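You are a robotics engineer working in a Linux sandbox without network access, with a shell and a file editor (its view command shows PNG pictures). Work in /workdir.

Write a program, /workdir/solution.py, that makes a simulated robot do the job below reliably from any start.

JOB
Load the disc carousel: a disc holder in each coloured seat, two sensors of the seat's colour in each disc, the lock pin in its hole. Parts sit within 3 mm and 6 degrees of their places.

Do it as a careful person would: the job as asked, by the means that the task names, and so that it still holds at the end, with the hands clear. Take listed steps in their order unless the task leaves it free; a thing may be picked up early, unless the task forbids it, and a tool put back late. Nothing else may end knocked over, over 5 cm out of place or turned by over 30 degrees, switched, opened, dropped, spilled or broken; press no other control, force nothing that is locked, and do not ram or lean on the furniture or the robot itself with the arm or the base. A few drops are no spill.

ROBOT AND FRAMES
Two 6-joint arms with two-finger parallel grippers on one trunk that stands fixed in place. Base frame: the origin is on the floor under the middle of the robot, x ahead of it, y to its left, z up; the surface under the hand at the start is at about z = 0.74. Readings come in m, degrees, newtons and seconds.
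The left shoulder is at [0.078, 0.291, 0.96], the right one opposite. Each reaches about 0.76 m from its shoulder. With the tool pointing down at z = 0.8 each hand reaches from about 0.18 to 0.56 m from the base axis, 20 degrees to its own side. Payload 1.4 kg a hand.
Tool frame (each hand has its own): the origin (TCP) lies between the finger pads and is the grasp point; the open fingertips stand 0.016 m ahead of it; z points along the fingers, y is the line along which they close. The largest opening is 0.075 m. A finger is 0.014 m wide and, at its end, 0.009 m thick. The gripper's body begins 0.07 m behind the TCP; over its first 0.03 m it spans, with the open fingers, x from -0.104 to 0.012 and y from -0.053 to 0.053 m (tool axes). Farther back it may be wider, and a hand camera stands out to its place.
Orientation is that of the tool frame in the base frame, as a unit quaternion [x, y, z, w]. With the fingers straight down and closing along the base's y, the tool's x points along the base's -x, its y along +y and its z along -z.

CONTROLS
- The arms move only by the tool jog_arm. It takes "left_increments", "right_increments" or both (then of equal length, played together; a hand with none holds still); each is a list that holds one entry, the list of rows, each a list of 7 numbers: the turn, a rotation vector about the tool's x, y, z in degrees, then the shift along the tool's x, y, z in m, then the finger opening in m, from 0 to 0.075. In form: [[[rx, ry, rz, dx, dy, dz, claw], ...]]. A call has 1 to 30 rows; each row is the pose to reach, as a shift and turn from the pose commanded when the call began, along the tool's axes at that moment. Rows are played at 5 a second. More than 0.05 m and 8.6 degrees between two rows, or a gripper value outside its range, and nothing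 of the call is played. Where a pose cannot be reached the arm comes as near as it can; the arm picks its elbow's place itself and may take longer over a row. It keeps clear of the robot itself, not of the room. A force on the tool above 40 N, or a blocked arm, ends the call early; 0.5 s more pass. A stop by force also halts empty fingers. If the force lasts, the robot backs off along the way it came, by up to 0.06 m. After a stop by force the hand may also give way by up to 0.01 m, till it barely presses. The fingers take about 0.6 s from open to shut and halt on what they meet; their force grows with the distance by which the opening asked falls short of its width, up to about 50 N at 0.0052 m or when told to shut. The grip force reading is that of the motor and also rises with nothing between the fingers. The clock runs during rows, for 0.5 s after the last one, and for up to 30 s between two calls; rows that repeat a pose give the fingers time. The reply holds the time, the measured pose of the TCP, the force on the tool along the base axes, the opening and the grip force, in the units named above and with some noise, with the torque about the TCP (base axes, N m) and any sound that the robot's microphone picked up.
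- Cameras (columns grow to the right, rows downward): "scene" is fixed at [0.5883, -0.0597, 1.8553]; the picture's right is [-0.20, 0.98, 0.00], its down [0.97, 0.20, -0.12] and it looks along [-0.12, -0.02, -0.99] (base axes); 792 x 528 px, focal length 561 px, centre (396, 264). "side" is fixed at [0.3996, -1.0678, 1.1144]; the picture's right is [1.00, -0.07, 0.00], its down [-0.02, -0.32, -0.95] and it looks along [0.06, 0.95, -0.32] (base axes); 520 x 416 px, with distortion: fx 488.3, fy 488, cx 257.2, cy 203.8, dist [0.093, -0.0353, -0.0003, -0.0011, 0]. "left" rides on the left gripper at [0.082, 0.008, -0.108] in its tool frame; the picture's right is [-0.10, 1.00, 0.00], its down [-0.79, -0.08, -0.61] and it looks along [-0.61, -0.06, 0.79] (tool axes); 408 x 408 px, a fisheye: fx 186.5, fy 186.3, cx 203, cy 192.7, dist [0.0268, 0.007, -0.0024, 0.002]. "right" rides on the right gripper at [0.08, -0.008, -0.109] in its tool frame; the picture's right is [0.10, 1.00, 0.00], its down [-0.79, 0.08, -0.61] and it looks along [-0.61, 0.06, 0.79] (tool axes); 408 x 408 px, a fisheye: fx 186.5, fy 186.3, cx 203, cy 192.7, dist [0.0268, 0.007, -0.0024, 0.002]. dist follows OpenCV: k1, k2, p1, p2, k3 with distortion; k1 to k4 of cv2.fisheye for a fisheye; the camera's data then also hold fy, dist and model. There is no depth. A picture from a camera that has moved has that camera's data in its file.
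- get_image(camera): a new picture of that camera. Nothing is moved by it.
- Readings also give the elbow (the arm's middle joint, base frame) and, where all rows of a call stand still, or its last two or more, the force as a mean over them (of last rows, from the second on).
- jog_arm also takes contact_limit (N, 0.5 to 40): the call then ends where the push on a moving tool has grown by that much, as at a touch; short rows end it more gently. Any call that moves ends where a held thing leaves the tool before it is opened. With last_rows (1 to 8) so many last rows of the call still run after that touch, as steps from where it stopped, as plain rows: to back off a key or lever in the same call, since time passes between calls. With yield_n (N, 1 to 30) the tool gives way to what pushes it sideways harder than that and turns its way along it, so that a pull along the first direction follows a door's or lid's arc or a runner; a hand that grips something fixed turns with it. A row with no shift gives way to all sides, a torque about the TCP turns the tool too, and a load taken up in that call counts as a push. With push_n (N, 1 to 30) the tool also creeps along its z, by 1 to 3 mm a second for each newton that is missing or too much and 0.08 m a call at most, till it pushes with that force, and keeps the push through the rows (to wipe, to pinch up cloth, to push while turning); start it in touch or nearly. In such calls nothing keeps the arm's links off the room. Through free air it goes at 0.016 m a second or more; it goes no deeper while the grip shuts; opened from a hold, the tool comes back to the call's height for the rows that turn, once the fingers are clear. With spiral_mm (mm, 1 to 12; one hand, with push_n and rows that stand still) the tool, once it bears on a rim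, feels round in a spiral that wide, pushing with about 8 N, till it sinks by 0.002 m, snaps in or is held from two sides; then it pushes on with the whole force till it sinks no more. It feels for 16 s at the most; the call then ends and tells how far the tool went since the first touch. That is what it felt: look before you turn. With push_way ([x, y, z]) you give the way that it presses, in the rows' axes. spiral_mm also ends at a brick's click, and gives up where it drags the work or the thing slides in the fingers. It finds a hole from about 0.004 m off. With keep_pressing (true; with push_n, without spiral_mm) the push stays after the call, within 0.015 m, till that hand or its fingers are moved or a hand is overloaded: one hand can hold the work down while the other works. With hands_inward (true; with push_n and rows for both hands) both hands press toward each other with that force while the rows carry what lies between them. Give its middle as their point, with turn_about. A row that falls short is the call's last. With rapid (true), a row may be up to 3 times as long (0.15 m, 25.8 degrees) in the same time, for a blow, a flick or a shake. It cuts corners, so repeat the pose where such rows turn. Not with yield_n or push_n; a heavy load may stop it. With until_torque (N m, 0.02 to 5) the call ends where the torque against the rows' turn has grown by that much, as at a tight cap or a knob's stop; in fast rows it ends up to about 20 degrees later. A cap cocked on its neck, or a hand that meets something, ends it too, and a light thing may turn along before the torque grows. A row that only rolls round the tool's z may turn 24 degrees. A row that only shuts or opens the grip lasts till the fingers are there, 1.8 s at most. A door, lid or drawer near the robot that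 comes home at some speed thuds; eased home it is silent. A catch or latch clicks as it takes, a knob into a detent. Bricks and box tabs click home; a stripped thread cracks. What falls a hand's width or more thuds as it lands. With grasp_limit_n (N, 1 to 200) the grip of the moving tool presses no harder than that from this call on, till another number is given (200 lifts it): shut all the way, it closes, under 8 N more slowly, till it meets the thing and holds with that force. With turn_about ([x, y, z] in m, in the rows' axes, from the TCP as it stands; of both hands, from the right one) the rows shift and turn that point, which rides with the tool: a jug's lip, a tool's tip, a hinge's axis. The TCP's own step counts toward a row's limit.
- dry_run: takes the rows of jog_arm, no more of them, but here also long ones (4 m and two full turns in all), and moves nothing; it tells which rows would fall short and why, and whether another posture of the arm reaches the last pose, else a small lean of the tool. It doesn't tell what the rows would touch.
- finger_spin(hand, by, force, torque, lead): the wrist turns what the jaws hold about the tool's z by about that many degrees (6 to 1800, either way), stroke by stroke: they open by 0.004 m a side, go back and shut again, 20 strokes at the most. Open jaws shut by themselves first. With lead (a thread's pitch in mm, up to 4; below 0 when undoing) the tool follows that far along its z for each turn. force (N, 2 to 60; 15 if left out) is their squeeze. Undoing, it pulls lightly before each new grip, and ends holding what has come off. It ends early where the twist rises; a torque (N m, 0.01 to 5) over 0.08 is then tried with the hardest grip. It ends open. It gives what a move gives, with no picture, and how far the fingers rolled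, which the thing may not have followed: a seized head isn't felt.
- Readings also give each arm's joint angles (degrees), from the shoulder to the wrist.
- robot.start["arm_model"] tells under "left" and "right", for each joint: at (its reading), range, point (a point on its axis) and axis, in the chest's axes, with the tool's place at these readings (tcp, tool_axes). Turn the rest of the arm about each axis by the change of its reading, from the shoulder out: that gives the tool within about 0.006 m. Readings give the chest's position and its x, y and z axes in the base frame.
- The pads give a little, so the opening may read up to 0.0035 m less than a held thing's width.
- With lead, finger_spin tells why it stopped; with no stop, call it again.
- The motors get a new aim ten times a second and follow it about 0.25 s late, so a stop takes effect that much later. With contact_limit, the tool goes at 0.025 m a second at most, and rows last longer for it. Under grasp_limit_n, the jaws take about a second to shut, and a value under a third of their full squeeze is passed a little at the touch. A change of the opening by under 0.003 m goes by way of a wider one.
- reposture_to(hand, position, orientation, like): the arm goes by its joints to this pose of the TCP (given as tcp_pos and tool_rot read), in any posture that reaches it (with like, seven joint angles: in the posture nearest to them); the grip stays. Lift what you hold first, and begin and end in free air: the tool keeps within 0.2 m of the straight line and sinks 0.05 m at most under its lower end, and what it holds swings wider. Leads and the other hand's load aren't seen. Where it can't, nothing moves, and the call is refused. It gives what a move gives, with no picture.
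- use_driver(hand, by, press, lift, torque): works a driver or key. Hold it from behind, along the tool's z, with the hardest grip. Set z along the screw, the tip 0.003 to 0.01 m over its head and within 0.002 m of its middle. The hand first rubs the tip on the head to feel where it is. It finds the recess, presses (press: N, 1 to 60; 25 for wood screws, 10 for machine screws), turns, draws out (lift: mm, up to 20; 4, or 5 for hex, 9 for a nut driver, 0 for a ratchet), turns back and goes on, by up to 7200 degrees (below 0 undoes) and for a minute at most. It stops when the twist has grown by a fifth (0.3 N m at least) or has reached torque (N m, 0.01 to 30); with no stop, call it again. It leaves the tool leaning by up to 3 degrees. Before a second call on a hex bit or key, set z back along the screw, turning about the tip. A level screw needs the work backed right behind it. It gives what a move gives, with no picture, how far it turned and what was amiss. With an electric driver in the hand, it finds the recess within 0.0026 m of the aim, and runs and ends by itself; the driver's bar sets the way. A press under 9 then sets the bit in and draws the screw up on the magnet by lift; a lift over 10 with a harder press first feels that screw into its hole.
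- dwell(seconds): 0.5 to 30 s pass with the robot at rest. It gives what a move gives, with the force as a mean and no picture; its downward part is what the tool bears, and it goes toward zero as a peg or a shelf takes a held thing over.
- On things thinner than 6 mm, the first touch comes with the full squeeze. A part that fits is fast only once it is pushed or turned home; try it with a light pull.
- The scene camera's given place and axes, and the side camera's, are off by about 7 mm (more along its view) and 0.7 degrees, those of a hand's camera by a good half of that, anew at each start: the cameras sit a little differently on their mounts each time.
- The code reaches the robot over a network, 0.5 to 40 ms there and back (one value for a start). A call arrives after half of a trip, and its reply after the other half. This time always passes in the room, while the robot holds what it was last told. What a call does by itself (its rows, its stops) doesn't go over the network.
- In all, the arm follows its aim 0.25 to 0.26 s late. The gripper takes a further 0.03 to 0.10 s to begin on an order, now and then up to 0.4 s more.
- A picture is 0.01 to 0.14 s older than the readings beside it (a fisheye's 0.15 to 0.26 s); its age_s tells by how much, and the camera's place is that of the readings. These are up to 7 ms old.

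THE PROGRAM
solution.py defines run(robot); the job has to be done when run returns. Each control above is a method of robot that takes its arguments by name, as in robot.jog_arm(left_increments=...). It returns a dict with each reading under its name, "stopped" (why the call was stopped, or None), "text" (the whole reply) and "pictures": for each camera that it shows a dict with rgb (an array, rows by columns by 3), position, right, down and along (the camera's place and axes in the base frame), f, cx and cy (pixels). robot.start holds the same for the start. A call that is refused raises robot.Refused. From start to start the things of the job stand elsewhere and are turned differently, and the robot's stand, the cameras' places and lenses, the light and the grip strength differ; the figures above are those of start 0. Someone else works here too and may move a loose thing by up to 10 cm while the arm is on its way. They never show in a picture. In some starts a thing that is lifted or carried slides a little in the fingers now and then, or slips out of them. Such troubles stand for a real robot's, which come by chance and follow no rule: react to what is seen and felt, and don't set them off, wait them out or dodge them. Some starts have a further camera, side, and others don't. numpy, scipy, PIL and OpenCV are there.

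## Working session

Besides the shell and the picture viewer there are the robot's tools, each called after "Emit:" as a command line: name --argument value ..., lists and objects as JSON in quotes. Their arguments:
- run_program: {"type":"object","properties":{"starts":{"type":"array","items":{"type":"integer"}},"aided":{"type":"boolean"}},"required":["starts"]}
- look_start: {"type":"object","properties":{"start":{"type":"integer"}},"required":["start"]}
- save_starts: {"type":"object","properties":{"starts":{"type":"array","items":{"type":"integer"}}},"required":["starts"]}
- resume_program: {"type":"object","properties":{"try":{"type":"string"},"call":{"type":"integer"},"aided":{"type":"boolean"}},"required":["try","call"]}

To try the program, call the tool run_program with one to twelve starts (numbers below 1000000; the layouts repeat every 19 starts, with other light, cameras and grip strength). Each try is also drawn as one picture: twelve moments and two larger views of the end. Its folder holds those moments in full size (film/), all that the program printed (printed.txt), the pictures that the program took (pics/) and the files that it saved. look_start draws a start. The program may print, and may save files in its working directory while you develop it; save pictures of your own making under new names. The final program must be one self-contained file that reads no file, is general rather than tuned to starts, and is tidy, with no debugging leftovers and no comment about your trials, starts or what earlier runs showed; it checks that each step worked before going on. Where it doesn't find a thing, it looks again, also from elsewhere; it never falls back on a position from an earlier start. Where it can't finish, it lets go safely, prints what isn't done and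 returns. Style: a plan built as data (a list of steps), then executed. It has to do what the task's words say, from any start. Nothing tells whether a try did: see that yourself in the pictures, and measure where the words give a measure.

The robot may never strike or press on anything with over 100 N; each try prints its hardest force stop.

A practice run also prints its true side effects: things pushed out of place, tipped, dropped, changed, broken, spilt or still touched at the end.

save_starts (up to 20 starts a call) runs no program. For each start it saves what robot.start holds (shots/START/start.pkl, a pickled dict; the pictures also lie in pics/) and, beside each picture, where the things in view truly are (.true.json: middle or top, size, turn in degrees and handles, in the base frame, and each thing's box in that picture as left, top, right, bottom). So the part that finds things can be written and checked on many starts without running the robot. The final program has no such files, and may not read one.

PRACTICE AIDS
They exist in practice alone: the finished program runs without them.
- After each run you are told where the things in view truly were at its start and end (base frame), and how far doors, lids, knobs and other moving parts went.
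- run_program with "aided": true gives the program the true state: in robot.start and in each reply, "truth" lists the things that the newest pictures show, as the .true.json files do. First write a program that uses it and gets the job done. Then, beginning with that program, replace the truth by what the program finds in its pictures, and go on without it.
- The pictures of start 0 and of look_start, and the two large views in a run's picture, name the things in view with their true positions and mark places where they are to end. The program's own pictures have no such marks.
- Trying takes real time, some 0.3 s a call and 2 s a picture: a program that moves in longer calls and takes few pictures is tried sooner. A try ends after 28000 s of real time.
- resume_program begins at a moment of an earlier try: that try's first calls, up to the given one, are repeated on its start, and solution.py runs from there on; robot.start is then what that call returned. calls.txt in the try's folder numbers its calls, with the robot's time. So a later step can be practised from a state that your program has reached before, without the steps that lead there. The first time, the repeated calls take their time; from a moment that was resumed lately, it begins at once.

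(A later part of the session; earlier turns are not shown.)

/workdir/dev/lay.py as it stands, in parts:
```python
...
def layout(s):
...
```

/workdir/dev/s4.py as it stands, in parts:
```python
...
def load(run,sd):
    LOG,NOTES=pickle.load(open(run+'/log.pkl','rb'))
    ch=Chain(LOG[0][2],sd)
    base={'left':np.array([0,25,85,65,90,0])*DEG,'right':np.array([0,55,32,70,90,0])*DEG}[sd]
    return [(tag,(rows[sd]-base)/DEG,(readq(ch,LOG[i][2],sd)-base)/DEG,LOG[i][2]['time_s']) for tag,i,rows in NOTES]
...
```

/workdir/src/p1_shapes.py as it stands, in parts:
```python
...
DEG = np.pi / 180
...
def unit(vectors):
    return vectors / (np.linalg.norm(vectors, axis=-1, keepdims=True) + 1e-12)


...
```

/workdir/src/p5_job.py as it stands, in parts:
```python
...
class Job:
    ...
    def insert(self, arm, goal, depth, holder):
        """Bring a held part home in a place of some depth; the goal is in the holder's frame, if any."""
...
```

View /workdir/tmp/a.png

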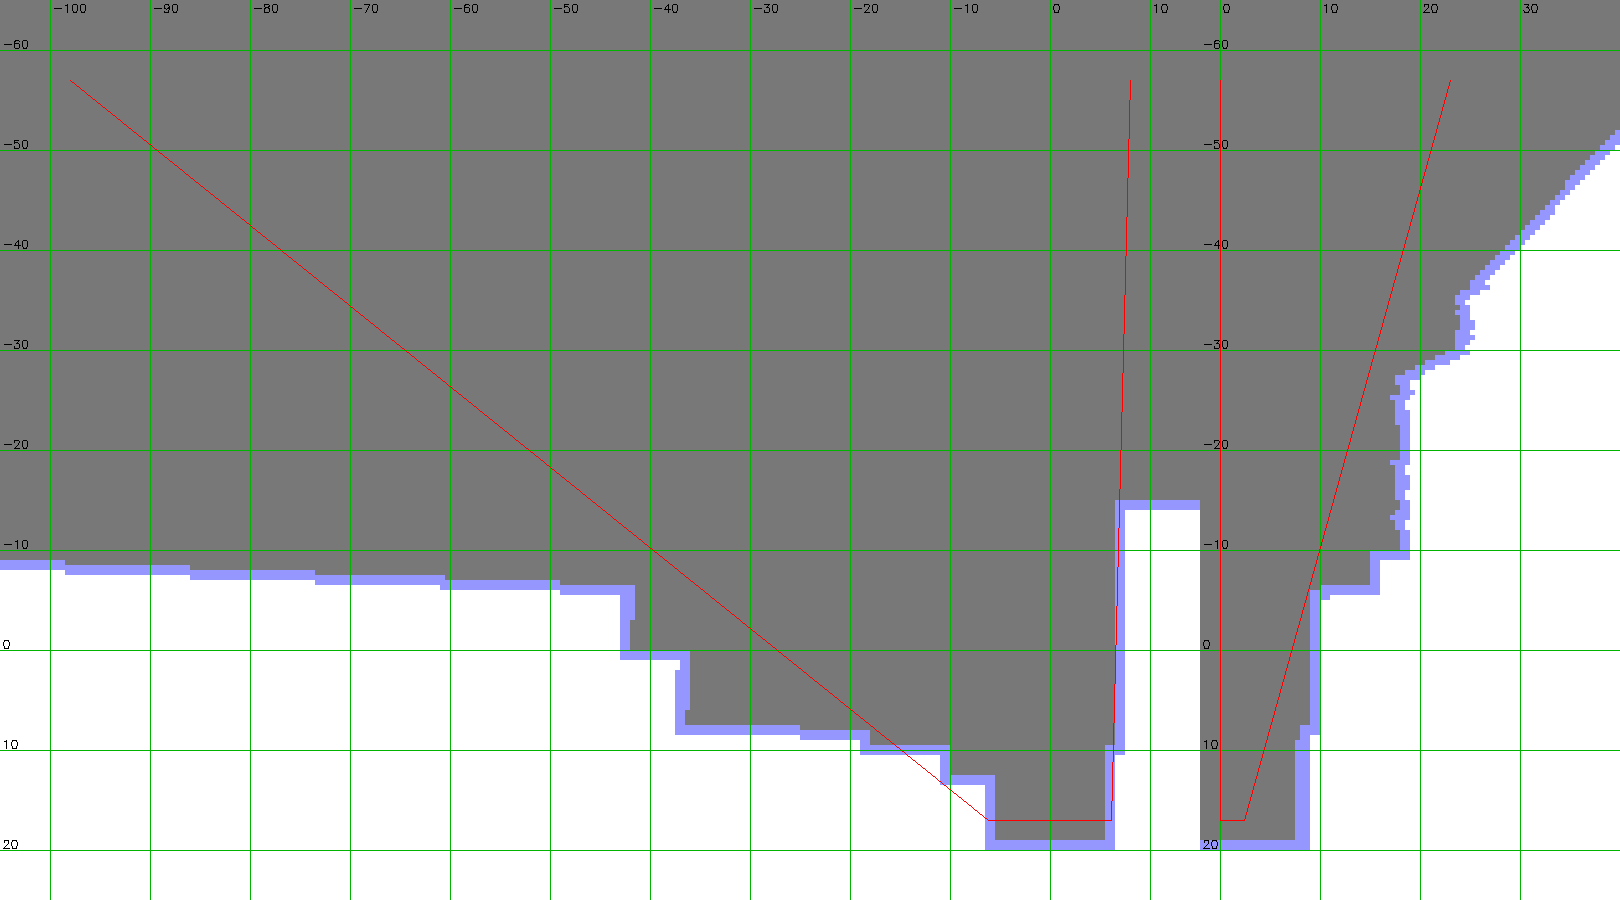

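```bash
cd /workdir; export OMP_NUM_THREADS=1 OPENBLAS_NUM_THREADS=1; cat > /tmp/p2.py <<'E'
import sys;sys.path.insert(0,'/workdir/dev')
from lib import *
for s in (0,12):
    for mode,tilt,roll,z,side,T,w,loc,b in pickle.load(open(f'/workdir/runs/026_start{s}/probe.pkl','rb')):
        r=unit(b[:3,3]*(1,1,0))
        # rim point in the plane of the inner face / at x=-15
        a=np.arange(7200)*0.05*DEG;R=np.c_[0.1365*np.cos(a),0.1365*np.sin(a),0*a+0.046];Q=(R-T[:3,3])@T[:3,:3];Q=Q[np.linalg.norm(Q,axis=1)<0.13]
        q=Q[np.abs(np.abs(Q[:,1])-w/2).argmin()] if mode==180 else Q[np.abs(Q[:,1]).argmin()]
        print(s,mode,tilt,roll,round(z*1000,1),'z',round(T[2,3]*1000,1),'short',round((T[:3,3]-b[:3,3])@r*1000,1),'rim in tool',((np.abs(q)*(np.sign(q[0]),1,np.sign(q[2]))-(0,w/2,0))*1000).round(1),loc)
E
python3 /tmp/p2.py
```

```text
0 180 0 0 60.0 z 59.8 short 18.8 rim in tool [-24.1   0.   12.3] False
0 180 0 0 57.5 z 56.8 short 14.8 rim in tool [-23.7   0.    9.6] False
0 180 0 0 55.0 z 54.5 short 17.0 rim in tool [-30.9   0.    6.4] False
0 180 0 0 52.5 z 50.8 short 10.4 rim in tool [-30.9   0.    3.8] False
0 180 0 0 50.0 z 48.1 short 8.8 rim in tool [-31.2   0.    1.2] False
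0 180 0 0 47.5 z 45.7 short 6.6 rim in tool [-30.9  -0.   -1.1] False
0 180 0 0 45.0 z 44.3 short 16.8 rim in tool [-43.1  -0.   -4.3] False
0 180 0 0 42.5 z 42.1 short 11.3 rim in tool [-42.6   0.   -5.5] False
0 180 0 0 40.0 z 39.2 short 9.8 rim in tool [-43.   -0.   -8.1] False
0 180 0 0 37.5 z 36.6 short 15.0 rim in tool [-49.8   0.  -12.1] False
0 180 0 0 35.0 z 33.9 short 13.0 rim in tool [-49.8   0.  -14.5] False
0 180 0 0 32.5 z 30.8 short 9.0 rim in tool [-49.9  -0.  -16.7] False
0 180 0 0 30.0 z 29.0 short 7.0 rim in tool [-50.    0.  -18.1] False
0 180 0 0 27.5 z 25.9 short 4.9 rim in tool [-50.    0.  -20.8] False
0 180 0 0 25.0 z 27.4 short 26.2 rim in tool [-71.2   0.  -25.8] False
0 180 0 0 22.5 z 24.2 short 20.0 rim in tool [-70.4   0.  -27.1] False
0 180 -12 0 44.0 z 44.0 short 9.0 rim in tool [-50.3   0.  -14.6] False
0 180 -12 0 41.0 z 49.1 short 27.5 rim in tool [-72.9   0.1 -20.9] False
0 180 -12 0 38.0 z 45.2 short 24.6 rim in tool [-73.2   0.  -24.1] False
0 180 -12 0 35.0 z 42.1 short 26.3 rim in tool [-78.5   0.  -29.4] False
0 180 -12 0 32.0 z 39.7 short 21.8 rim in tool [-78.6   0.  -30.6] False
0 180 -12 0 29.0 z 39.4 short 29.4 rim in tool [-89.5  -0.  -37.4] False
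0 180 -12 0 26.0 z 35.1 short 24.9 rim in tool [-89.4   0.  -40.2] False
0 180 -22 0 44.0 z 52.4 short 11.6 rim in tool [-73.8  -0.  -25.9] False
0 180 -22 0 41.0 z 51.3 short 9.6 rim in tool [-79.4  -0.  -28.6] False
0 180 -22 0 38.0 z 45.2 short 21.7 rim in tool [-93.5   0.  -45.7] False
0 180 -22 0 35.0 z 38.2 short 18.5 rim in tool [-93.7   0.  -52.2] False
0 180 -22 0 32.0 z 32.6 short 11.8 rim in tool [-94.1   0.  -55.1] False
0 180 -22 0 29.0 z 28.4 short 7.8 rim in tool [-94.    0.  -58.3] False
0 90 0 0 42.0 z 41.8 short 15.0 rim in tool [-12.   11.3  -4.8] True
0 90 0 0 39.5 z 38.0 short 19.2 rim in tool [-15.1  14.8  -9.3] True
0 90 0 0 37.0 z 33.5 short 21.0 rim in tool [-13.5  17.7 -13.6] True
0 90 0 0 34.5 z 33.1 short 20.3 rim in tool [-14.5  17.8 -14.2] True
0 90 0 0 32.0 z 30.0 short 19.2 rim in tool [-13.3  17.9 -17.1] True
0 90 0 0 29.5 z 29.8 short 19.4 rim in tool [-13.4  17.7 -17.5] True
0 90 0 0 27.0 z 27.0 short 18.5 rim in tool [-13.1  17.9 -20.2] True
0 90 0 0 24.5 z 23.5 short 17.5 rim in tool [-13.8  17.7 -23.7] True
0 90 0 0 22.0 z 22.0 short 16.5 rim in tool [-12.9  17.8 -25. ] True
0 90 0 1 45.0 z 46.2 short 20.3 rim in tool [-19.8  16.9 -13.5] True
0 90 0 1 42.0 z 43.9 short 20.5 rim in tool [-20.4  16.8 -16.2] True
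0 90 0 1 39.0 z 41.0 short 19.6 rim in tool [-19.6  16.8 -18.9] True
0 90 0 1 36.0 z 36.8 short 18.7 rim in tool [-19.9  17.  -23.5] True
0 90 0 1 33.0 z 34.9 short 16.3 rim in tool [-19.4  16.7 -25.4] True
0 90 0 1 30.0 z 33.5 short 22.5 rim in tool [-19.7  22.9 -31. ] True
0 90 0 1 27.0 z 29.1 short 21.3 rim in tool [-19.6  22.9 -35.5] True
0 90 0 2 45.0 z 52.2 short 19.5 rim in tool [-20.6  23.3 -27.2] True
0 90 0 2 42.0 z 50.1 short 16.9 rim in tool [-20.7  23.5 -30.1] True
0 90 0 2 39.0 z 48.8 short 14.2 rim in tool [-19.5  23.5 -31.8] True
0 90 0 2 36.0 z 46.7 short 12.9 rim in tool [-15.3  25.4 -35.6] True
0 90 0 2 33.0 z 45.0 short 8.7 rim in tool [-12.6  25.3 -36.8] True
0 90 0 2 30.0 z 45.9 short 10.3 rim in tool [ -9.7  30.9 -42.2] True
0 90 0 2 27.0 z 45.7 short 8.2 rim in tool [-10.4  32.2 -43.7] True
12 180 0 0 60.0 z 58.6 short 2.0 rim in tool [-6.5 -0.  12.6] True
12 180 0 0 57.5 z 56.0 short 2.2 rim in tool [-10.7  -0.   10. ] True
12 180 0 0 55.0 z 54.9 short 16.4 rim in tool [-30.2   0.    7.2] False
12 180 0 0 52.5 z 52.0 short 10.2 rim in tool [-30.7  -0.    5. ] False
12 180 0 0 50.0 z 49.0 short 8.1 rim in tool [-30.6   0.    2.2] False
12 180 0 0 47.5 z 46.0 short 6.6 rim in tool [-31.   -0.   -0.5] False
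12 180 0 0 45.0 z 43.1 short 4.6 rim in tool [-31.   -0.   -3.1] False
12 180 0 0 42.5 z 41.1 short 1.0 rim in tool [-32.5  -0.   -5. ] False
12 180 0 0 40.0 z 38.6 short 1.6 rim in tool [-35.   -0.   -7.5] False
12 180 0 0 37.5 z 37.9 short 14.6 rim in tool [-49.6  -0.  -10.3] False
12 180 0 0 35.0 z 35.9 short 12.7 rim in tool [-49.6  -0.  -12.2] False
12 180 0 0 32.5 z 32.1 short 8.7 rim in tool [-49.7  -0.  -15.1] False
12 180 0 0 30.0 z 28.7 short 6.8 rim in tool [-49.8  -0.  -18.2] False
12 180 0 0 27.5 z 25.2 short 4.9 rim in tool [-50.1  -0.  -21.2] False
12 180 0 0 25.0 z 23.7 short 3.1 rim in tool [-50.2  -0.  -22.6] False
12 180 0 0 22.5 z 21.6 short 7.0 rim in tool [-59.1  -0.  -25. ] False
12 180 -12 0 44.0 z 43.3 short 8.6 rim in tool [-50.   -0.  -14.4] False
12 180 -12 0 41.0 z 42.9 short 15.4 rim in tool [-61.1  -0.  -18.7] False
12 180 -12 0 38.0 z 38.9 short 12.4 rim in tool [-61.3  -0.  -22.2] False
12 180 -12 0 35.0 z 35.5 short 8.2 rim in tool [-61.6   0.  -24.9] False
12 180 -12 0 32.0 z 36.3 short 21.1 rim in tool [-77.7  -0.  -32.1] False
12 180 -12 0 29.0 z 32.4 short 16.8 rim in tool [-77.9   0.  -34.4] False
12 180 -12 0 26.0 z 27.3 short 12.3 rim in tool [-77.8  -0.  -38.1] False
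12 180 -22 0 44.0 z 56.6 short 29.4 rim in tool [-88.5  -0.  -38.3] False
12 180 -22 0 41.0 z 51.4 short 22.5 rim in tool [-88.4  -0.  -40.1] False
12 180 -22 0 38.0 z 47.1 short 21.1 rim in tool [-92.4   0.  -46.4] False
12 180 -22 0 35.0 z 41.5 short 16.5 rim in tool [-92.3  -0.  -50. ] False
12 180 -22 0 32.0 z 34.7 short 9.7 rim in tool [-92.1  -0.1 -53.9] False
12 180 -22 0 29.0 z 29.8 short 6.5 rim in tool [-92.4  -0.  -58. ] False
12 90 0 0 42.0 z 41.0 short 13.7 rim in tool [-15.    9.7  -6.1] True
12 90 0 0 39.5 z 38.8 short 19.5 rim in tool [-16.3  15.1  -9. ] True
12 90 0 0 37.0 z 37.9 short 18.5 rim in tool [-15.6  15.   -9.7] True
12 90 0 0 34.5 z 35.9 short 20.1 rim in tool [-14.7  17.7 -11.9] True
12 90 0 0 32.0 z 32.6 short 19.7 rim in tool [-16.9  17.8 -15.5] True
12 90 0 0 29.5 z 31.4 short 19.3 rim in tool [-15.1  17.7 -16.4] True
12 90 0 0 27.0 z 27.5 short 18.9 rim in tool [-14.6  17.9 -20.4] True
12 90 0 0 24.5 z 24.7 short 17.6 rim in tool [-15.4  17.9 -22.8] True
12 90 0 0 22.0 z 22.0 short 16.8 rim in tool [-15.8  17.8 -25.7] True
12 90 0 1 45.0 z 46.2 short 21.0 rim in tool [-16.5  17.7 -13.5] True
12 90 0 1 42.0 z 43.3 short 21.4 rim in tool [-16.4  17.5 -16.8] True
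12 90 0 1 39.0 z 41.6 short 20.2 rim in tool [-15.8  17.8 -18.4] True
12 90 0 1 36.0 z 37.7 short 19.0 rim in tool [-15.3  17.7 -22.7] True
12 90 0 1 33.0 z 33.6 short 17.6 rim in tool [-15.5  17.6 -26.8] True
12 90 0 1 30.0 z 31.4 short 24.3 rim in tool [-17.   23.6 -33.4] True
12 90 0 1 27.0 z 30.2 short 21.5 rim in tool [-15.   23.8 -34.3] True
```

```bash
cd /workdir; grep -v refit runs/023_start16/log.txt | sed -n '95,150p' | cut -c1-210; grep -n "TAKE right yel" runs/023_start16/log.txt | cut -c1-160; awk '$1>=705 && $1<=730' runs/023_start16/log.txt | cut -c1-220
```

```text
 163   held off [0.0 -1.0 -0.3][-0.1 -0.0 0.0]
 164   line z [65.1] miss [-3.2 1.5 -2.1] F [-0.5, -0.4, -2.6]
 164  PUT [-74.4 -54.1 46.0]
 168   look l True 199 1.0 tip moved [-0.7 -0.3 0.2] q [69, 54, 57, 50, 92, 15]
 169   line z [88.7] miss [0.7 1.3 -0.9] F [0.1, -1.9, 1.1]
 171   look l True 192 0.98 tip moved [0.6 -0.1 -0.0] q [69, 54, 58, 48, 92, 14]
 177   settle True 6 [0.8 3.2 5.3] -> [0.3 -0.3 3.2][0.2 0.6 -0.0]
 178   dip [6.6] moved [-0.7 2.1 -6.2] F [0.1, 0.5, 0.4]
 179   press [7.0 0.0] moved [0.3 -0.6 -3.6] F [1.6, -2.9, 4.4]
 181   look l True 159 0.99 tip moved [-0.3 -0.0 0.4] q [69, 55, 58, 47, 92, 14]
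 182   grip [67.3 67.5] 0.1
 183   line z [111.2] miss [-0.1 1.2 -2.7] F [-0.3, 2.2, -2.6]
 185   look l True 224 0.83 tip moved [-0.1 -0.3 -0.4] q [69, 54, 53, 53, 92, 14]
 185   sits black off [0.3 -0.3 -0.0][0.0 0.0 -0.2]
 185 STEP disc holder in the blue seat loose 12
 185  TAKE left bla[-120.6 129.4 10.8]-48/0.89 tilt -16 w [54.3] pad [-1.9 0.0 20.0] skew [0. 0.] cost 14.2 last False
 186 TEXT {'left hand out of reach, approached as far as the arm can': "row 28 (row 28: the arm would meet the robot's body; short by 0.015 m and 0.0 degrees)"}
 190   look l True 242 1.01 tip moved [-0.4 -0.3 0.3] q [49, 13, 119, 43, 71, 91]
 191   line z [45.6] miss [1.0 0.6 -0.6] F [-0.2, 0.8, 2.8]
 193   look l True 137 0.99 tip moved [-0.2 -0.5 0.8] q [48, 26, 126, 23, 71, 90]
 193   settle True 0 [0.8 0.3 0.2] -> [0.8 0.3 0.2][-0.0 0.0 -0.4]
 194 TEXT {'left hand out of reach, approached as far as the arm can': "row 3 (row 3: the arm would meet the robot's body; short by 0.004 m and 0.0 degrees)"}
 194   line z [29.6] miss [0.5 -0.4 14.5] F [-1.0, 4.3, 12.0]
 201 TEXT {'left hand out of reach, approached as far as the arm can': "row 1 (row 1: the arm would meet the robot's body; short by 0.003 m and 0.0 degrees)"}
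 202 TEXT {'left hand out of reach, approached as far as the arm can': "row 1 (row 1: the arm would meet the robot's body; short by 0.013 m and 1.0 degrees)"}
 202   settle False 8 [0.6 -0.5 14.5] -> [-1.1 0.9 13.3][0.5 0.6 -0.4]
 203 TEXT {'left hand out of reach, approached as far as the arm can': "row 1 (row 1: the arm would meet the robot's body; short by 0.007 m and 0.0 degrees)"}
 204   look l True 135 0.99 tip moved [0.6 0.2 1.2] q [49, 27, 126, 23, 71, 91]
 204 TROUBLE the hand doesn't get down to the part
 206  TAKE right bla[-120.3 129.1 10.8]-48/0.89 tilt -16 w [54.3] pad [-1.9 0.0 20.0] skew [0. 0.] cost 13.3 last True
 207 TEXT {'right hand out of reach, approached as far as the arm can': "row 29 (row 29: the arm would meet the robot's body; short by 0.019 m and 0.0 degrees)"}
 208 TEXT {'right hand out of reach, approached as far as the arm can': "row 1 (row 1: the arm would meet the robot's body; short by 0.019 m and 0.0 degrees)"}
 211   look r True 257 1.02 tip moved [-0.1 -0.3 0.9] q [61, 43, 74, 76, 83, 17]
 211 TROUBLE the part stands otherwise than planned
 213  TAKE left bla[-120.8 129.6 10.8]-47/0.89 tilt -24 w [54.3] pad [-1.9 0.0 20.0] skew [0. 0.] cost 21.0 last False
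 214 TEXT {'left hand out of reach, approached as far as the arm can': "row 26 (row 26: the arm would meet the robot's body; short by 0.012 m and 0.0 degrees)"}
 217   look l True 242 1.02 tip moved [-0.5 -0.4 -0.7] q [45, 16, 121, 40, 63, 88]
 218   line z [45.1] miss [-1.3 1.5 0.9] F [-1.3, 0.7, 3.7]
 220   look l True 138 0.99 tip moved [-0.5 -0.1 0.8] q [45, 29, 126, 23, 63, 86]
 228   settle False 8 [-1.9 1.7 1.7] -> [-2.4 2.2 -0.1][0.3 0.7 0.1]
 229   line z [29.1] miss [-4.8 2.2 10.1] F [-1.5, 6.1, 11.0]
 237   settle False 8 [-4.7 2.1 10.2] -> [-5.2 3.8 16.4][6.1 7.9 -2.9]
 239   look l True 109 0.96 tip moved [-0.5 1.7 1.1] q [45, 36, 116, 38, 63, 82]
 239 TROUBLE the hand doesn't get down to the part
 241  TAKE right bla[-121.3 129.8 10.8]-49/0.89 tilt -16 w [54.3] pad [-1.9 0.0 20.0] skew [0. 0.] cost 19.4 last True
 242 TEXT {'right hand out of reach, approached as far as the arm can': "row 29 (row 29: the arm would meet the robot's body; short by 0.019 m and 0.0 degrees)"}
 243 TEXT {'right hand out of reach, approached as far as the arm can': "row 1 (row 1: the arm would meet the robot's body; short by 0.02 m and 0.0 degrees)"}
 246   look r True 254 1.0 tip moved [-0.4 0.3 0.1] q [62, 42, 74, 76, 83, 18]
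 247 TEXT {'right hand out of reach, approached as far as the arm can': "row 1 (row 1: the arm would meet the robot's body; short by 0.004 m and 0.0 degrees)"}
 247   line z [45.6] miss [-1.0 2.2 87.4] F [-0.2, -1.3, 1.0]
 248 TEXT {'right hand out of reach, approached as far as the arm can': 'row 3 (row 3: joint 4 at its end (1 is at the shoulder); short by 0.022 m and 0.0 degrees)'}
 249   look r True 255 0.98 tip moved [0.1 1.2 54.4] q [61, 41, 64, 87, 83, 18]
 250 TEXT {'right hand out of reach, approached as far as the arm can': 'row 1 (row 1: joint 4 at its end (1 is at the shoulder); short by 0.019 m and 1.0 degrees)'}
 257   settle False 8 [-1.1 2.9 141.7] -> [-1.7 5.5 152.2][0.6 -0.7 -2.4]
 258 TEXT {'right hand out of reach, approached as far as the arm can': "row 25 (row 25: the arm would meet the robot's body; short by 0.007 m and 0.0 degrees)"}
 259 TEXT {'right hand out of reach, approached as far as the arm can': "row 1 (row 1: the arm would meet the robot's body; short by 0.004 m and 0.0 degrees)"}
575: 671  TAKE right yel[104.2 -172.0 29.0]104/0.88 tilt 0 w [10.6] pad [0.0 0.0 26.0] skew [0. 0.] cost 0.1 last True
612: 700  TAKE right yel[-158.8 -264.5 29.0]156/0.93 tilt -16 w [10.6] pad [0.0 7.0 33.0] skew [ 0. 16.] cost 9.6 last True
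632: 728  TAKE right yel[-158.0 -264.3 29.0]154/0.90 tilt -8 w [10.6] pad [0.0 7.0 26.0] skew [-12.  16.] cost 12.6 last True
653: 755  TAKE right yel[-158.0 -264.3 29.0]155/0.85 tilt -8 w [10.6] pad [0.0 7.0 26.0] skew [-12.  16.] cost 13.5 last True
674: 782  TAKE right yel[-158.3 -264.3 29.0]154/0.84 tilt -8 w [10.6] pad [0.0 7.0 26.0] skew [-12.  16.] cost 15.8 last True
695: 809  TAKE right yel[-158.5 -264.5 29.0]155/0.84 tilt -8 w [10.6] pad [0.0 7.0 26.0] skew [-12.  16.] cost 16.5 last True
716: 836  TAKE right yel[-158.3 -264.5 29.0]156/0.83 tilt -8 w [10.6] pad [0.0 7.0 26.0] skew [-12.  16.] cost 18.4 last True
737: 863  TAKE right yel[-158.3 -264.7 29.0]155/0.83 tilt -24 w [10.6] pad [0.0 7.0 33.0] skew [12. 16.] cost 20.4 last True
754: 884  TAKE right yel[-157.9 -263.8 29.0]158/0.83 tilt -8 w [10.6] pad [0.0 7.0 26.0] skew [-24.  16.] cost 18.9 last True
765: 894  TAKE right yel[-159.6 -264.3 28.9]156/0.77 tilt -8 w [10.6] pad [0.0 7.0 26.0] skew [-24.  16.] cost 21.9 last True
776: 904  TAKE right yel[-159.2 -265.1 29.0]155/0.78 tilt -8 w [10.6] pad [0.0 7.0 26.0] skew [-24.  16.] cost 22.6 last True
787: 914  TAKE right yel[-159.0 -265.6 29.0]155/0.76 tilt -8 w [10.6] pad [0.0 7.0 26.0] skew [-24.  16.] cost 23.0 last True
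798: 924  TAKE right yel[-159.4 -265.1 29.0]156/0.77 tilt -8 w [10.6] pad [0.0 7.0 26.0] skew [-24.  16.] cost 24.3 last True
 705   look r True 78 1.0 tip moved [-0.1 0.8 0.1] q [-65, -4, 137, 59, 82, 31]
 705     refit yellow 58/58 [-0.0 -0.0 0.0][0.0 0.0 -0.1] at [-158.4 -263.9 0.0] 152.8
 706 TEXT {'right hand out of reach, approached as far as the arm can': "row 1 (row 1: the arm would meet the robot's body; short by 0.011 m and 1.0 degrees)"}
 706   line z [64.6] miss [-0.4 -0.7 80.4] F [1.2, 0.2, 0.6]
 708   look r True 146 1.01 tip moved [1.0 -2.7 78.6] q [-64, -9, 122, 80, 82, 29]
 708     refit yellow 58/58 [-0.5 -0.0 0.0][0.0 0.0 0.4] at [-157.9 -264.1 0.0] 153.1
 709 TEXT {'right hand out of reach, approached as far as the arm can': 'row 2 (row 2: joint 4 at its end (1 is at the shoulder); short by 0.013 m and 1.0 degrees)'}
 710 TEXT {'right hand out of reach, approached as far as the arm can': 'row 1 (row 1: joint 4 at its end (1 is at the shoulder); short by 0.013 m and 1.0 degrees)'}
 716   settle False 8 [0.1 -3.2 159.0] -> [-2.0 -9.0 191.1][0.5 2.3 9.5]
 717 TEXT {'right hand out of reach, approached as far as the arm can': "row 25 (row 25: the arm would meet the robot's body; short by 0.005 m and 0.0 degrees)"}
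 718 TEXT {'right hand out of reach, approached as far as the arm can': "row 1 (row 1: the arm would meet the robot's body; short by 0.005 m and 0.0 degrees)"}
 718   line z [42.6] miss [-1.9 -6.3 101.8] F [0.6, -0.7, 0.6]
 720 TEXT {'right hand out of reach, approached as far as the arm can': 'row 1 (row 1: joint 4 at its end (1 is at the shoulder); short by 0.014 m and 1.0 degrees)'}
 721 TEXT {'right hand out of reach, approached as far as the arm can': 'row 1 (row 1: joint 4 at its end (1 is at the shoulder); short by 0.012 m and 1.0 degrees)'}
 726   settle False 8 [-1.9 -6.3 101.8] -> [3.3 -18.6 211.6][-0.2 3.2 10.1]
 728   look r True 146 1.04 tip moved [1.6 -1.5 3.3] q [-61, -6, 111, 87, 86, 29]
 728     refit yellow 58/58 [0.0 0.2 0.0][0.0 0.0 1.3] at [-158.0 -264.3 0.0] 154.4
 728 TROUBLE the hand doesn't get down to the part
 728  TAKE right yel[-158.0 -264.3 29.0]154/0.90 tilt -8 w [10.6] pad [0.0 7.0 26.0] skew [-12.  16.] cost 12.6 last True
 729 TEXT {'right hand out of reach, approached as far as the arm can': "row 8 (row 8: the arm would meet the robot's body; short by 0.006 m and 0.0 degrees)"}
```

```bash
cd /workdir; awk '$1>=262 && $1<=293' runs/023_start18/log.txt | cut -c1-220; echo; grep -E "yel|HUNT" runs/023_start23/log.txt | grep -v "refit\|sits" | cut -c1-200 | head -20; cat dev/lay.py
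```

```text
 262   look r True 206 1.0 tip moved [-0.2 1.1 0.1] q [-3, 23, 120, 33, 65, 100]
 262     refit black 83/96 [0.3 -0.1 -0.2][-0.4 -0.6 -0.1] at [28.4 -88.8 72.2] -72.3
 263   line z [86.8] miss [-1.8 -0.2 -2.2] F [0.6, 0.5, 0.8]
 265   look r True 211 1.01 tip moved [-0.1 -0.4 -0.4] q [-4, 25, 121, 29, 65, 99]
 265     refit black 83/96 [0.2 -0.1 -0.3][-0.1 -0.3 0.2] at [26.4 -88.6 55.1] -71.7
 269   settle True 4 [-3.6 -1.0 3.1] -> [0.3 -0.7 3.7][-0.8 0.2 0.0]
 270   dip [7.2] moved [-3.1 0.6 -8.7] F [1.7, -0.7, -2.6]
 271   press [5.0 0.0] moved [1.0 0.3 -1.7] F [-1.1, -1.1, 4.8]
 273   look r True 214 1.02 tip moved [-0.2 0.0 0.4] q [-3, 27, 122, 27, 65, 100]
 273     refit black 89/100 [-0.4 0.2 1.3][-0.3 -0.2 -0.4] at [28.3 -87.0 47.0] -72.4
 274   grip [65.0 65.5] 0.1
 275   line z [109.8] miss [-2.0 0.1 -0.7] F [-1.8, 0.0, -2.0]
 277   look r True 237 0.88 tip moved [0.1 0.1 -0.1] q [-3, 22, 120, 34, 65, 100]
 277     refit black 90/109 [0.0 0.1 -0.0][0.0 0.0 0.2] at [28.4 -86.9 46.0] -72.2
 277   sits black off [-0.5 0.1 -0.0][0.0 0.0 -0.2]
 277 TROUBLE the part doesn't sit in its place
 281   look r True 242 0.89 tip moved [0.3 0.0 0.0] q [14, 31, 84, 66, 90, 0]
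 285   look r True 188 0.93 tip moved [-0.3 -0.1 0.1] q [8, 29, 86, 65, 90, -41]
 289   look r True 262 0.94 tip moved [0.6 -0.1 0.2] q [21, 29, 86, 65, 89, 40]
 289  HUNT [25.6 -91.2 109.0] ['black'] found ['bla[28.9 -87.2 39.3]151/0.84']
 289 GAVE UP ['ora[148.4 -117.8 33.8]0/0.96', 'yel[8.1 -530.0 29.0]45/0.87', 'red[-97.5 -144.0 29.0]153/0.94', 'red[-156.8 -376.6 29.0]97/0.90', 'blu[143.0 -357.5 29.0]140/0.83', 'pur[136.9 -283.3 29.0]105/0.94', 'pur[-5
 293   look r True 213 0.91 tip moved [-0.3 -0.2 -0.3] q [24, 56, 40, 83, 90, -1]
 293     refit black 87/97 [-0.1 -0.1 -0.0][0.0 0.0 -0.6] at [91.2 -0.2 46.0] -1.1
 293   sits black off [-0.8 -0.2 -0.0][0.0 0.0 -1.1]
 293     refit black 85/91 [-0.1 0.4 -0.0][0.0 0.0 -0.4] at [28.3 86.8 46.0] 71.3
 293   sits black off [-0.7 -0.1 0.0][0.0 0.0 -0.7]
 293     refit black 91/91 [0.1 -0.1 0.0][0.0 0.0 -0.1] at [-74.3 54.6 46.0] 144.4
 293   sits black off [0.2 -0.5 0.0][0.0 0.0 0.4]
 293     refit black 15/18 [-0.3 -0.2 -0.0][0.0 0.0 0.2] at [-74.3 -54.4 46.0] -143.4
 293   sits black off [0.0 0.4 -0.0][0.0 0.0 0.6]
 293 STEP disc holder in the blue seat loose 12
 293 GAVE UP ['ora[148.4 -117.8 33.8]0/0.96', 'yel[8.1 -530.0 29.0]45/0.87', 'red[-97.5 -144.0 29.0]153/0.94', 'red[-156.8 -376.6 29.0]97/0.90', 'blu[143.0 -357.5 29.0]140/0.83', 'pur[136.9 -283.3 29.0]105/0.94', 'pur[-5

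  71  HUNT [-120.0 0.0 0.0] ['yellow'] found []
  83  HUNT [140.0 0.0 0.0] ['yellow'] found ['yel[238.3 -125.9 29.0]4/0.56']
  83 STEP disc holder in the purple seat loose [('ora', 0.94), ('red', 0.93), ('red', 0.94), ('yel', 0.86), ('pur', 0.86), ('pur', 0.92), ('blu', 0.8), ('gre', 0.78), ('bla', 0.62), ('bla', 0.86), ('g
 146 STEP disc holder in the yellow seat loose 14
 545 STEP yellow sensor in the inner slot loose 3
 545  TAKE right yel[-164.1 11.9 29.0]11/0.86 tilt 22 w [10.6] pad [0.0 0.0 33.0] skew [12.  0.] cost 7.9 last True
 563  TAKE right yel[-164.4 11.9 29.0]12/0.86 tilt 8 w [10.6] pad [0.0 0.0 33.0] skew [12.  0.] cost 7.9 last True
 599 STEP yellow sensor in the outer slot loose 2
 599 GAVE UP ['ora[156.6 -99.6 33.8]0/0.97', 'yel[238.3 -125.9 29.0]4/0.56']
 607 STEP yellow sensor in the outer slot loose 2
 607 GAVE UP ['ora[156.6 -99.6 33.8]0/0.97', 'yel[238.3 -125.9 29.0]4/0.56']
 615 STEP yellow sensor in the outer slot loose 2
 615 GAVE UP ['ora[156.6 -99.6 33.8]0/0.97', 'yel[238.3 -125.9 29.0]4/0.56']
 657 STEP yellow sensor in the outer slot loose 1
 657 GAVE UP ['yel[238.3 -125.9 29.0]4/0.56']
from lib import *
import types
CC=pickle.load(open('tmp/car2.pkl','rb'))
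def layout(s):
    st=pickle.load(open(f'shots/{s}/start.pkl','rb'))
    C,(by,bx)=CC[s];C=standing(np.round((C[0,3]-0.03)/0.05)*0.05+0.03,np.round((C[1,3]-0.03)/0.05)*0.05+0.03,0.74)
    bx=np.where(bx<0.155,0.5,bx)
    robot=types.SimpleNamespace(start=st)
    arms=[Arm(robot,sd) for sd in ('left','right')]
    for a in arms: a.model.carousel=C
    room=Planner(arms,(by,bx))
    P=truth(s)
    for p in P:
        p.frame=inverse(C)@p.frame@standing(0,0,0,-90*DEG if p.colour=='black' else 90*DEG)
        if p.colour=='black': p.frame=p.frame@standing(0.002,0)
    return C,arms,room,P
```

```bash
cd /workdir; export OMP_NUM_THREADS=1 OPENBLAS_NUM_THREADS=1; grep -l dry_run dev/*.py runs/*/solution.py; ls dev; python3 - <<'E'
import sys;sys.path.insert(0,'dev')
from lay import *
st=pickle.load(open('shots/0/start.pkl','rb'));print(st.keys());print(st['arm_model']['left'])
allp=[]
for s in range(19):
    C,arms,room,P=layout(s)
    print(s,C[:2,3].round(2),[(p.colour[:3],(C@p.frame)[:2,3].round(3).tolist()) for p in P if (C@p.frame)[0,3]<0.235])
E
cat src/p2_vision.py | sed -n '/^def find_backdrop/,$p'
```

```text
dev/exp3.py
dev/t4.py
runs/002_start0/solution.py
runs/004_start0/solution.py
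a1.py
a2.py
a3.py
a4.py
a5.py
a6.py
b1.py
base1.py
build.sh
c1.py
c2.py
cal0.py
cal1.py
cal2.py
cam0.py
col0.py
crop0.py
e10.py
e5.py
e6.py
e7.py
e8.py
e9.py
ed.py
exp2.py
exp3.py
fing0.py
fr0.py
g1.py
geo0.py
hist.py
hull.py
kin0.py
lay.py
lay0.py
lib.py
m1.py
m2.py
path.py
probe_finger.py
probe_rim.py
replay.py
res.py
rim.py
s1.py
s2.py
s3.py
s4.py
s5.py
s6.py
s7.py
s8.py
short.py
sil.py
stuck.py
t0.py
t1.py
t2.py
t3.py
t4.py
t5.py
t6.py
t7.py
t8.py
t9.py
u1.py
u2.py
v.py
wrap.py
z.py
dict_keys(['stopped', 'text', 'time_s', 'left_tcp_pos', 'left_tool_rot', 'left_contact_force', 'left_torque', 'left_width', 'left_gripper_force', 'left_joint angles', 'left_elbow', 'right_tcp_pos', 'right_tool_rot', 'right_contact_force', 'right_torque', 'right_width', 'right_gripper_force', 'right_joint angles', 'right_elbow', 'chest position', 'chest axes', 'pictures', 'arm_model'])
{'at': [26.44, 7.28, 0.0, 97.64, 74.77, 89.96, 26.26], 'range': [[-148.0, 173.0], [-88.0, 118.0], [0.0, 0.0], [2.0, 175.0], [-88.0, 88.0], [2.0, 178.0], [-118.0, 118.0]], 'point': [[0.06, 0.3, -0.0409], [0.0779, 0.2911, 0.0], [0.0779, 0.2911, 0.0], [0.1078, 0.2762, 0.2619], [0.3337, 0.1639, 0.2568], [0.3694, 0.1461, 0.183], [0.3342, 0.1636, 0.1475]], 'axis': [[0.0, 0.0, -1.0], [0.4453, 0.8954, 0.0], [0.0, 0.0, 0.0], [0.4453, 0.8954, 0.0], [0.4453, 0.8954, 0.0], [0.8954, -0.4453, 0.0055], [-0.0046, 0.003, 1.0]], 'slides': [False, False, False, False, False, False, False], 'tcp': [0.2908, 0.1634, 0.0163], 'tool_axes': [[-1.0, 0.0031, -0.0046], [0.0031, 1.0, -0.003], [0.0046, -0.003, -1.0]]}
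0 [ 0.48 -0.12] []
1 [ 0.38 -0.02] [('bla', [0.221, 0.137]), ('gre', [0.215, 0.043]), ('red', [0.225, -0.132])]
2 [ 0.43 -0.02] []
3 [ 0.38 -0.07] [('bla', [0.227, 0.123]), ('gre', [0.23, -0.255]), ('red', [0.221, -0.321]), ('yel', [0.229, -0.394])]
4 [ 0.38 -0.17] [('yel', [0.209, -0.457]), ('yel', [0.216, -0.158])]
5 [ 0.43 -0.12] []
6 [ 0.38 -0.07] [('pur', [0.233, -0.46]), ('red', [0.22, -0.377]), ('red', [0.227, -0.249]), ('yel', [0.225, -0.319])]
7 [ 0.38 -0.17] [('gre', [0.222, -0.279]), ('blu', [0.227, -0.355]), ('pur', [0.227, -0.519])]
8 [ 0.38 -0.07] [('gre', [0.223, -0.305]), ('red', [0.199, -0.108]), ('ora', [0.221, -0.243])]
9 [ 0.48 -0.02] []
10 [ 0.38 -0.07] [('pur', [0.229, -0.274]), ('red', [0.222, -0.422])]
11 [0.43 0.03] []
12 [ 0.48 -0.02] []
13 [ 0.43 -0.07] []
14 [ 0.43 -0.02] []
15 [ 0.38 -0.12] [('red', [0.226, -0.38]), ('yel', [0.231, -0.077])]
16 [ 0.33 -0.12] [('gre', [0.198, -0.27]), ('bla', [0.209, 0.01]), ('red', [0.188, -0.511]), ('yel', [0.171, -0.384])]
17 [ 0.38 -0.12] [('red', [0.224, 0.052])]
18 [ 0.38 -0.12] [('gre', [0.217, -0.375]), ('bla', [0.216, 0.032]), ('red', [0.223, -0.495]), ('yel', [0.206, -0.235])]
def find_backdrop(view):
    """Where the free table ends behind the carousel, at the instruction card: x for each y."""
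    hidden = view.hidden | view.cover([PLATE.prism(0, RING_TOP)])
    grid, pixels = view.plan((0.14, -0.7), (0.5, 0.7), 0, 2 * MM)
    colours, seen = view.sample(pixels, hidden)
    other = seen & (likeness(colours, table_colour(view, hidden), "table") < 0.5)
    other = ndimage.binary_opening(ndimage.binary_closing(other, np.ones((3, 3))), np.ones((10, 45)))
    other[-1] = True
    ends = grid[other.argmax(0), 0, 0]
    middle = np.abs(grid[0, :, 1]) < 0.35
    return grid[0, middle, 1], ndimage.minimum_filter1d(ends, 11)[middle]


def locate_carousel(picture):
    """The scene camera's view in the carousel's frame, and that frame in the base frame."""
    table = standing(0, 0, TABLE_HEIGHT)
    view = View(picture, inverse(table) @ camera_pose(picture))
    rough = find_seats(view, (0.42, 0.0), (0.36, 0.5), np.arange(-180, 180, 3) * DEG)
    relative = inverse(view.frame) @ rough
    sight = (view, view.hidden, lambda steps: relative @ nudge(steps), seat_edges)
    fit = fit_edges([sight], np.array([6 * MM, 6 * MM, 0, 0, 0, 3 * DEG]), (4, 3, 2, 2))
    view.frame = inverse(relative @ nudge(fit.steps))
    return (view, table @ rough @ nudge(fit.steps)) if fit.matched > 120 else None
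```

Emit:
look_start --start 23

```text
time_s: 0.0
left_tcp_pos: [0.3148, 0.1154, 0.9771]
left_tool_rot: [0.001, 1.0, 0.001, 0.004]
left_contact_force: [0.4, 0.0, -0.2]
left_torque: [0.01, -0.03, 0.03]
left_width: 0.0749
left_gripper_force: 0.2
left_joint angles: [31.9, 17.1, 0.0, 85.5, 77.1, 90.3, 31.8]
left_elbow: [0.1402, 0.2489, 1.2128]
right_tcp_pos: [0.2643, -0.4651, 1.0014]
right_tool_rot: [0.003, 1.0, -0.004, 0.002]
right_contact_force: [0.9, -0.1, 0.1]
right_torque: [-0.03, 0.0, -0.02]
right_width: 0.075
right_gripper_force: 0.1
right_joint angles: [-33.5, 5.4, 0.0, 94.0, 80.1, 90.3, -33.2]
right_elbow: [0.0963, -0.3273, 1.2208]
chest position: [0.0, -0.0, 0.96]
chest axes: [[1.0, 0.0, 0.0], [0.0, 1.0, 0.0], [0.0, 0.0, 1.0]]
pictures: runs/027_start23/pics/000_scene.png, runs/027_start23/pics/000_right.png, runs/027_start23/pics/000_left.png, runs/027_start23/pics/000_side.png
```

View /workdir/runs/027_start23/pics/000_scene.png

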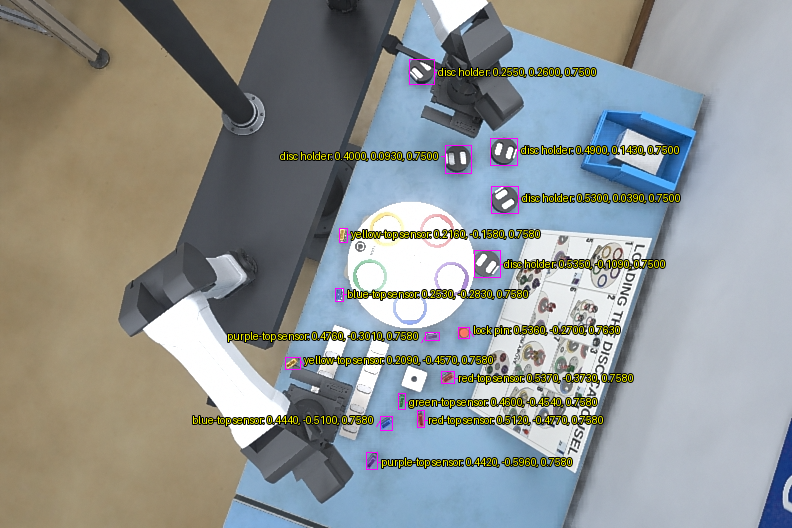

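```bash
cd /workdir; cat dev/exp3.py | head -50; sed -n 1,400p src/p2_vision.py | sed -n '/^class View/,/^def seat_edges/p' | head -120
```

```text
def run(robot):
    LOG.append(('start',{},robot.start,0))
    try: body(robot)
    finally: pickle.dump(LOG,open('log.pkl','wb'))
def body(robot):
    L=Arm(robot,'left');R=Arm(robot,'right')
    side=lambda:call(robot,'get_image',camera='side')
    for yaw,w in ((0,0.075),(-90,0.075),(-90,0.0),(-179,0.075)):
        R.go(tool([0.30,-0.68,0.96],yaw if yaw>-170 else -165),hold=3,w=w);side();R.pic()
    R.go(tool([0.36,-0.3,0.96],0));
    # the left camera looks at the right gripper
    R.go(tool([0.36,-0.05,0.93],0),w=0.03,hold=2)
    for p,yaw,tilt in (([0.36,0.12,0.93],-90,30),([0.40,0.12,0.96],-100,45)):
        L.go(tool(p,yaw,tilt),hold=2);L.pic()
    R.go(tool([0.36,-0.05,0.93],90),w=0.03,hold=2);L.pic()
    R.go(tool([0.3,-0.4,0.96],0),w=0.075)
    # discs from near
    for p,yaw,tilt in (([0.40,0.18,0.83],0,0),([0.42,0.18,0.79],0,0),([0.49,0.19,0.80],0,10),([0.41,0.20,0.82],70,25),([0.46,0.285,0.80],0,30),([0.53,0.285,0.79],0,15)):
        L.go(tool(p,yaw,tilt),hold=2);L.pic()
    L.go(tool([0.3,0.4,0.96],0))
    for p,yaw,tilt in (([0.486,-0.598,0.84],-72,0),([0.486,-0.598,0.81],-72,20),([0.486,-0.598,0.83],18,20),([0.53,-0.59,0.81],0,20),([0.59,-0.457,0.83],-10,30),([0.65,-0.33,0.83],0,35),([0.67,-0.33,0.82],0,40)):
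        R.go(tool(p,yaw,tilt),hold=2);R.pic()
    R.go(tool([0.45,-0.3,0.92],0))
    for p,yaw,tilt in (([0.40,-0.11,0.83],20,0),([0.44,-0.11,0.83],20,0),([0.38,-0.11,0.84],30,30)):
        R.go(tool(p,yaw,tilt),hold=2);R.pic()
    R.go(tool([0.3,-0.4,0.96],0))
    for y in (0,45,90):
        R.go(tool([0.3,-0.3,0.90],y))
        for z in (0.77,0.82,0.9):
            Ts=[tool([x,-0.15,z],y+20) for x in np.arange(0.3,0.05,-0.02)]
            rows=[]
            for T in Ts:
                D=np.linalg.inv(R.cmd)@T
                rows.append([float(v) for v in [*Rot.from_matrix(D[:3,:3]).as_rotvec(degrees=True),*D[:3,3],R.w]])
            print(y+20,z,call(robot,'dry_run',right_increments=[rows])['text'][:330])
class View:
    """A picture, its camera's pose, and which of its pixels are hidden."""

    def __init__(self, picture, frame):
        self.lens, self.frame, self.located = picture, frame, False
        self.rgb = picture["rgb"].astype(np.float32)
        self.border = np.zeros(self.rgb.shape[:2], np.uint8)
        if picture.get("model") == "fisheye":
            rows, columns = np.indices(self.border.shape)
            self.border[np.hypot(columns - picture["cx"], rows - picture["cy"]) > 1.16 * picture["f"]] = 1
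        self.hidden = self.border.copy()

    def pixels(self, points):
        """Where points given in the camera's frame show."""
        lens, across, depth = self.lens, points[..., :2], points[..., 2:]
        focal = np.array([lens["f"], lens.get("fy", lens["f"])])
        centre = np.array([lens["cx"], lens["cy"]])
        if lens.get("model") != "fisheye":
            return focal * across / np.maximum(depth, MM) + centre - 0.5
        radius = np.hypot(across[..., :1], across[..., 1:]) + 1e-12
        angle = np.minimum(np.arctan2(radius, depth), 1.6)
        return focal * across / radius * angle * np.polyval([*lens["dist"][::-1], 1], angle ** 2) + centre

    def project(self, points):
        return self.pixels((points - self.frame[:3, 3]) @ self.frame[:3, :3])

    def cover(self, solids):
        """A mask of the pixels of convex solids, each given by its corners."""
        mask = np.zeros_like(self.hidden)
        for corners in solids:
            outline = cv2.convexHull(np.rint(self.project(corners) * 16).astype(np.int32))
            cv2.fillConvexPoly(mask, outline, 1, shift=4)
        return mask

    def sample(self, pixels, hidden):
        """The colours at pixels, and whether they are in sight."""
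        pixels = pixels.astype(np.float32)
        colours = cv2.remap(self.rgb, pixels, None, cv2.INTER_CUBIC)
        return colours, cv2.remap(hidden, pixels, None, cv2.INTER_NEAREST, borderValue=1) == 0

    def plan(self, low, high, height, step):
        """A level plane's grid points and their pixels; rows run along x."""
        x, y = [np.arange(a, b, step) for a, b in zip(low, high)]
        grid = np.stack(np.broadcast_arrays(x[:, None], y[None, :], height), -1)
        return grid, self.project(grid)


def hand_solids(tool, opening):
    fingers = finger_points(FINGER, opening, FINGER[:, 0], 2)
    pieces = [finger[k:k + 2].reshape(-1, 3) for finger in fingers for k in range(len(FINGER) - 1)]
    return [moved(tool, piece) for piece in pieces + [BODY]]


def ring_solids(colour):
    inner, outer = SEAT.points[::6], RING.points[::6]
    return [moved(SEATS[colour], np.array([(*rim[k - n], z) for rim in (inner, outer) for n in (0, 1)
                                           for z in (0, SEAT_DEPTH)])) for k in range(len(inner))]


# ---------------------------------------------------------------- edges

# An edge is a row: point, direction along it, direction outward, and the tint that fades outward.
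BRIGHT = np.ones(3) / np.sqrt(3)


def tint_of(colour):
    paint = SORTS[colour].paint
    return -BRIGHT if paint is None else unit(paint - np.mean(paint))


def edge_rows(points, along, outward, tint):
    return np.stack(np.broadcast_arrays(points, along, outward, tint), 1)


def level_edges(points, heights, normals, tint):
    outward = np.c_[normals, np.zeros(len(normals))]
    return edge_rows(np.c_[points, heights], np.cross(Z, outward), outward, tint)


def moved_edges(frame, edges):
    edges = edges.copy()
    edges[:, :3] = edges[:, :3] @ frame[:3, :3].T
    edges[:, 0] += frame[:3, 3]
    return edges


def solid_edges(section, low, high, eye, tint):
    """The outline of a prism as it is seen from a point."""
    facing = ((eye[:2] - section.points) * section.normals).sum(1) > 0
    foot, top = [level_edges(section.points, np.full(len(facing), z), section.normals, tint) for z in (low, high)]
    foot[:, 2], top[facing, 2] = -Z, Z
    edges = [foot[::3][facing[::3]], top[::3][facing[::3] != (eye[2] > high)]]
    heights = np.arange(low + 2 * MM, high - 1.5 * MM, 2.5 * MM)
    for index in np.flatnonzero(facing != np.roll(facing, 1)):
        points = np.c_[np.tile(section.points[index], (len(heights), 1)), heights]
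        side = unit(np.cross(np.r_[eye[:2] - section.points[index], 0], Z))
        edges.append(edge_rows(points, Z, side * np.sign(side[:2] @ section.points[index]), tint))
    return np.concatenate(edges)


def pocket_edges(section, low, high, eye, tint):
    """The outline of what is seen of a pocket's floor; the tint is the floor's."""
    near = ((eye[:2] - section.points) * section.normals).sum(1) > 0
    own, other = np.where(near, high, low), np.where(near, low, high)
    through = eye[:2] + (section.points - eye[:2]) * ((eye[2] - other) / (eye[2] - own))[:, None]
    seen = section.gap(through) < -np.where(near, 0.1, 0.05) * (high - low)
    return level_edges(section.points, own, section.normals, tint)[::3][seen[::3]]


def seat_edges(eye):
```

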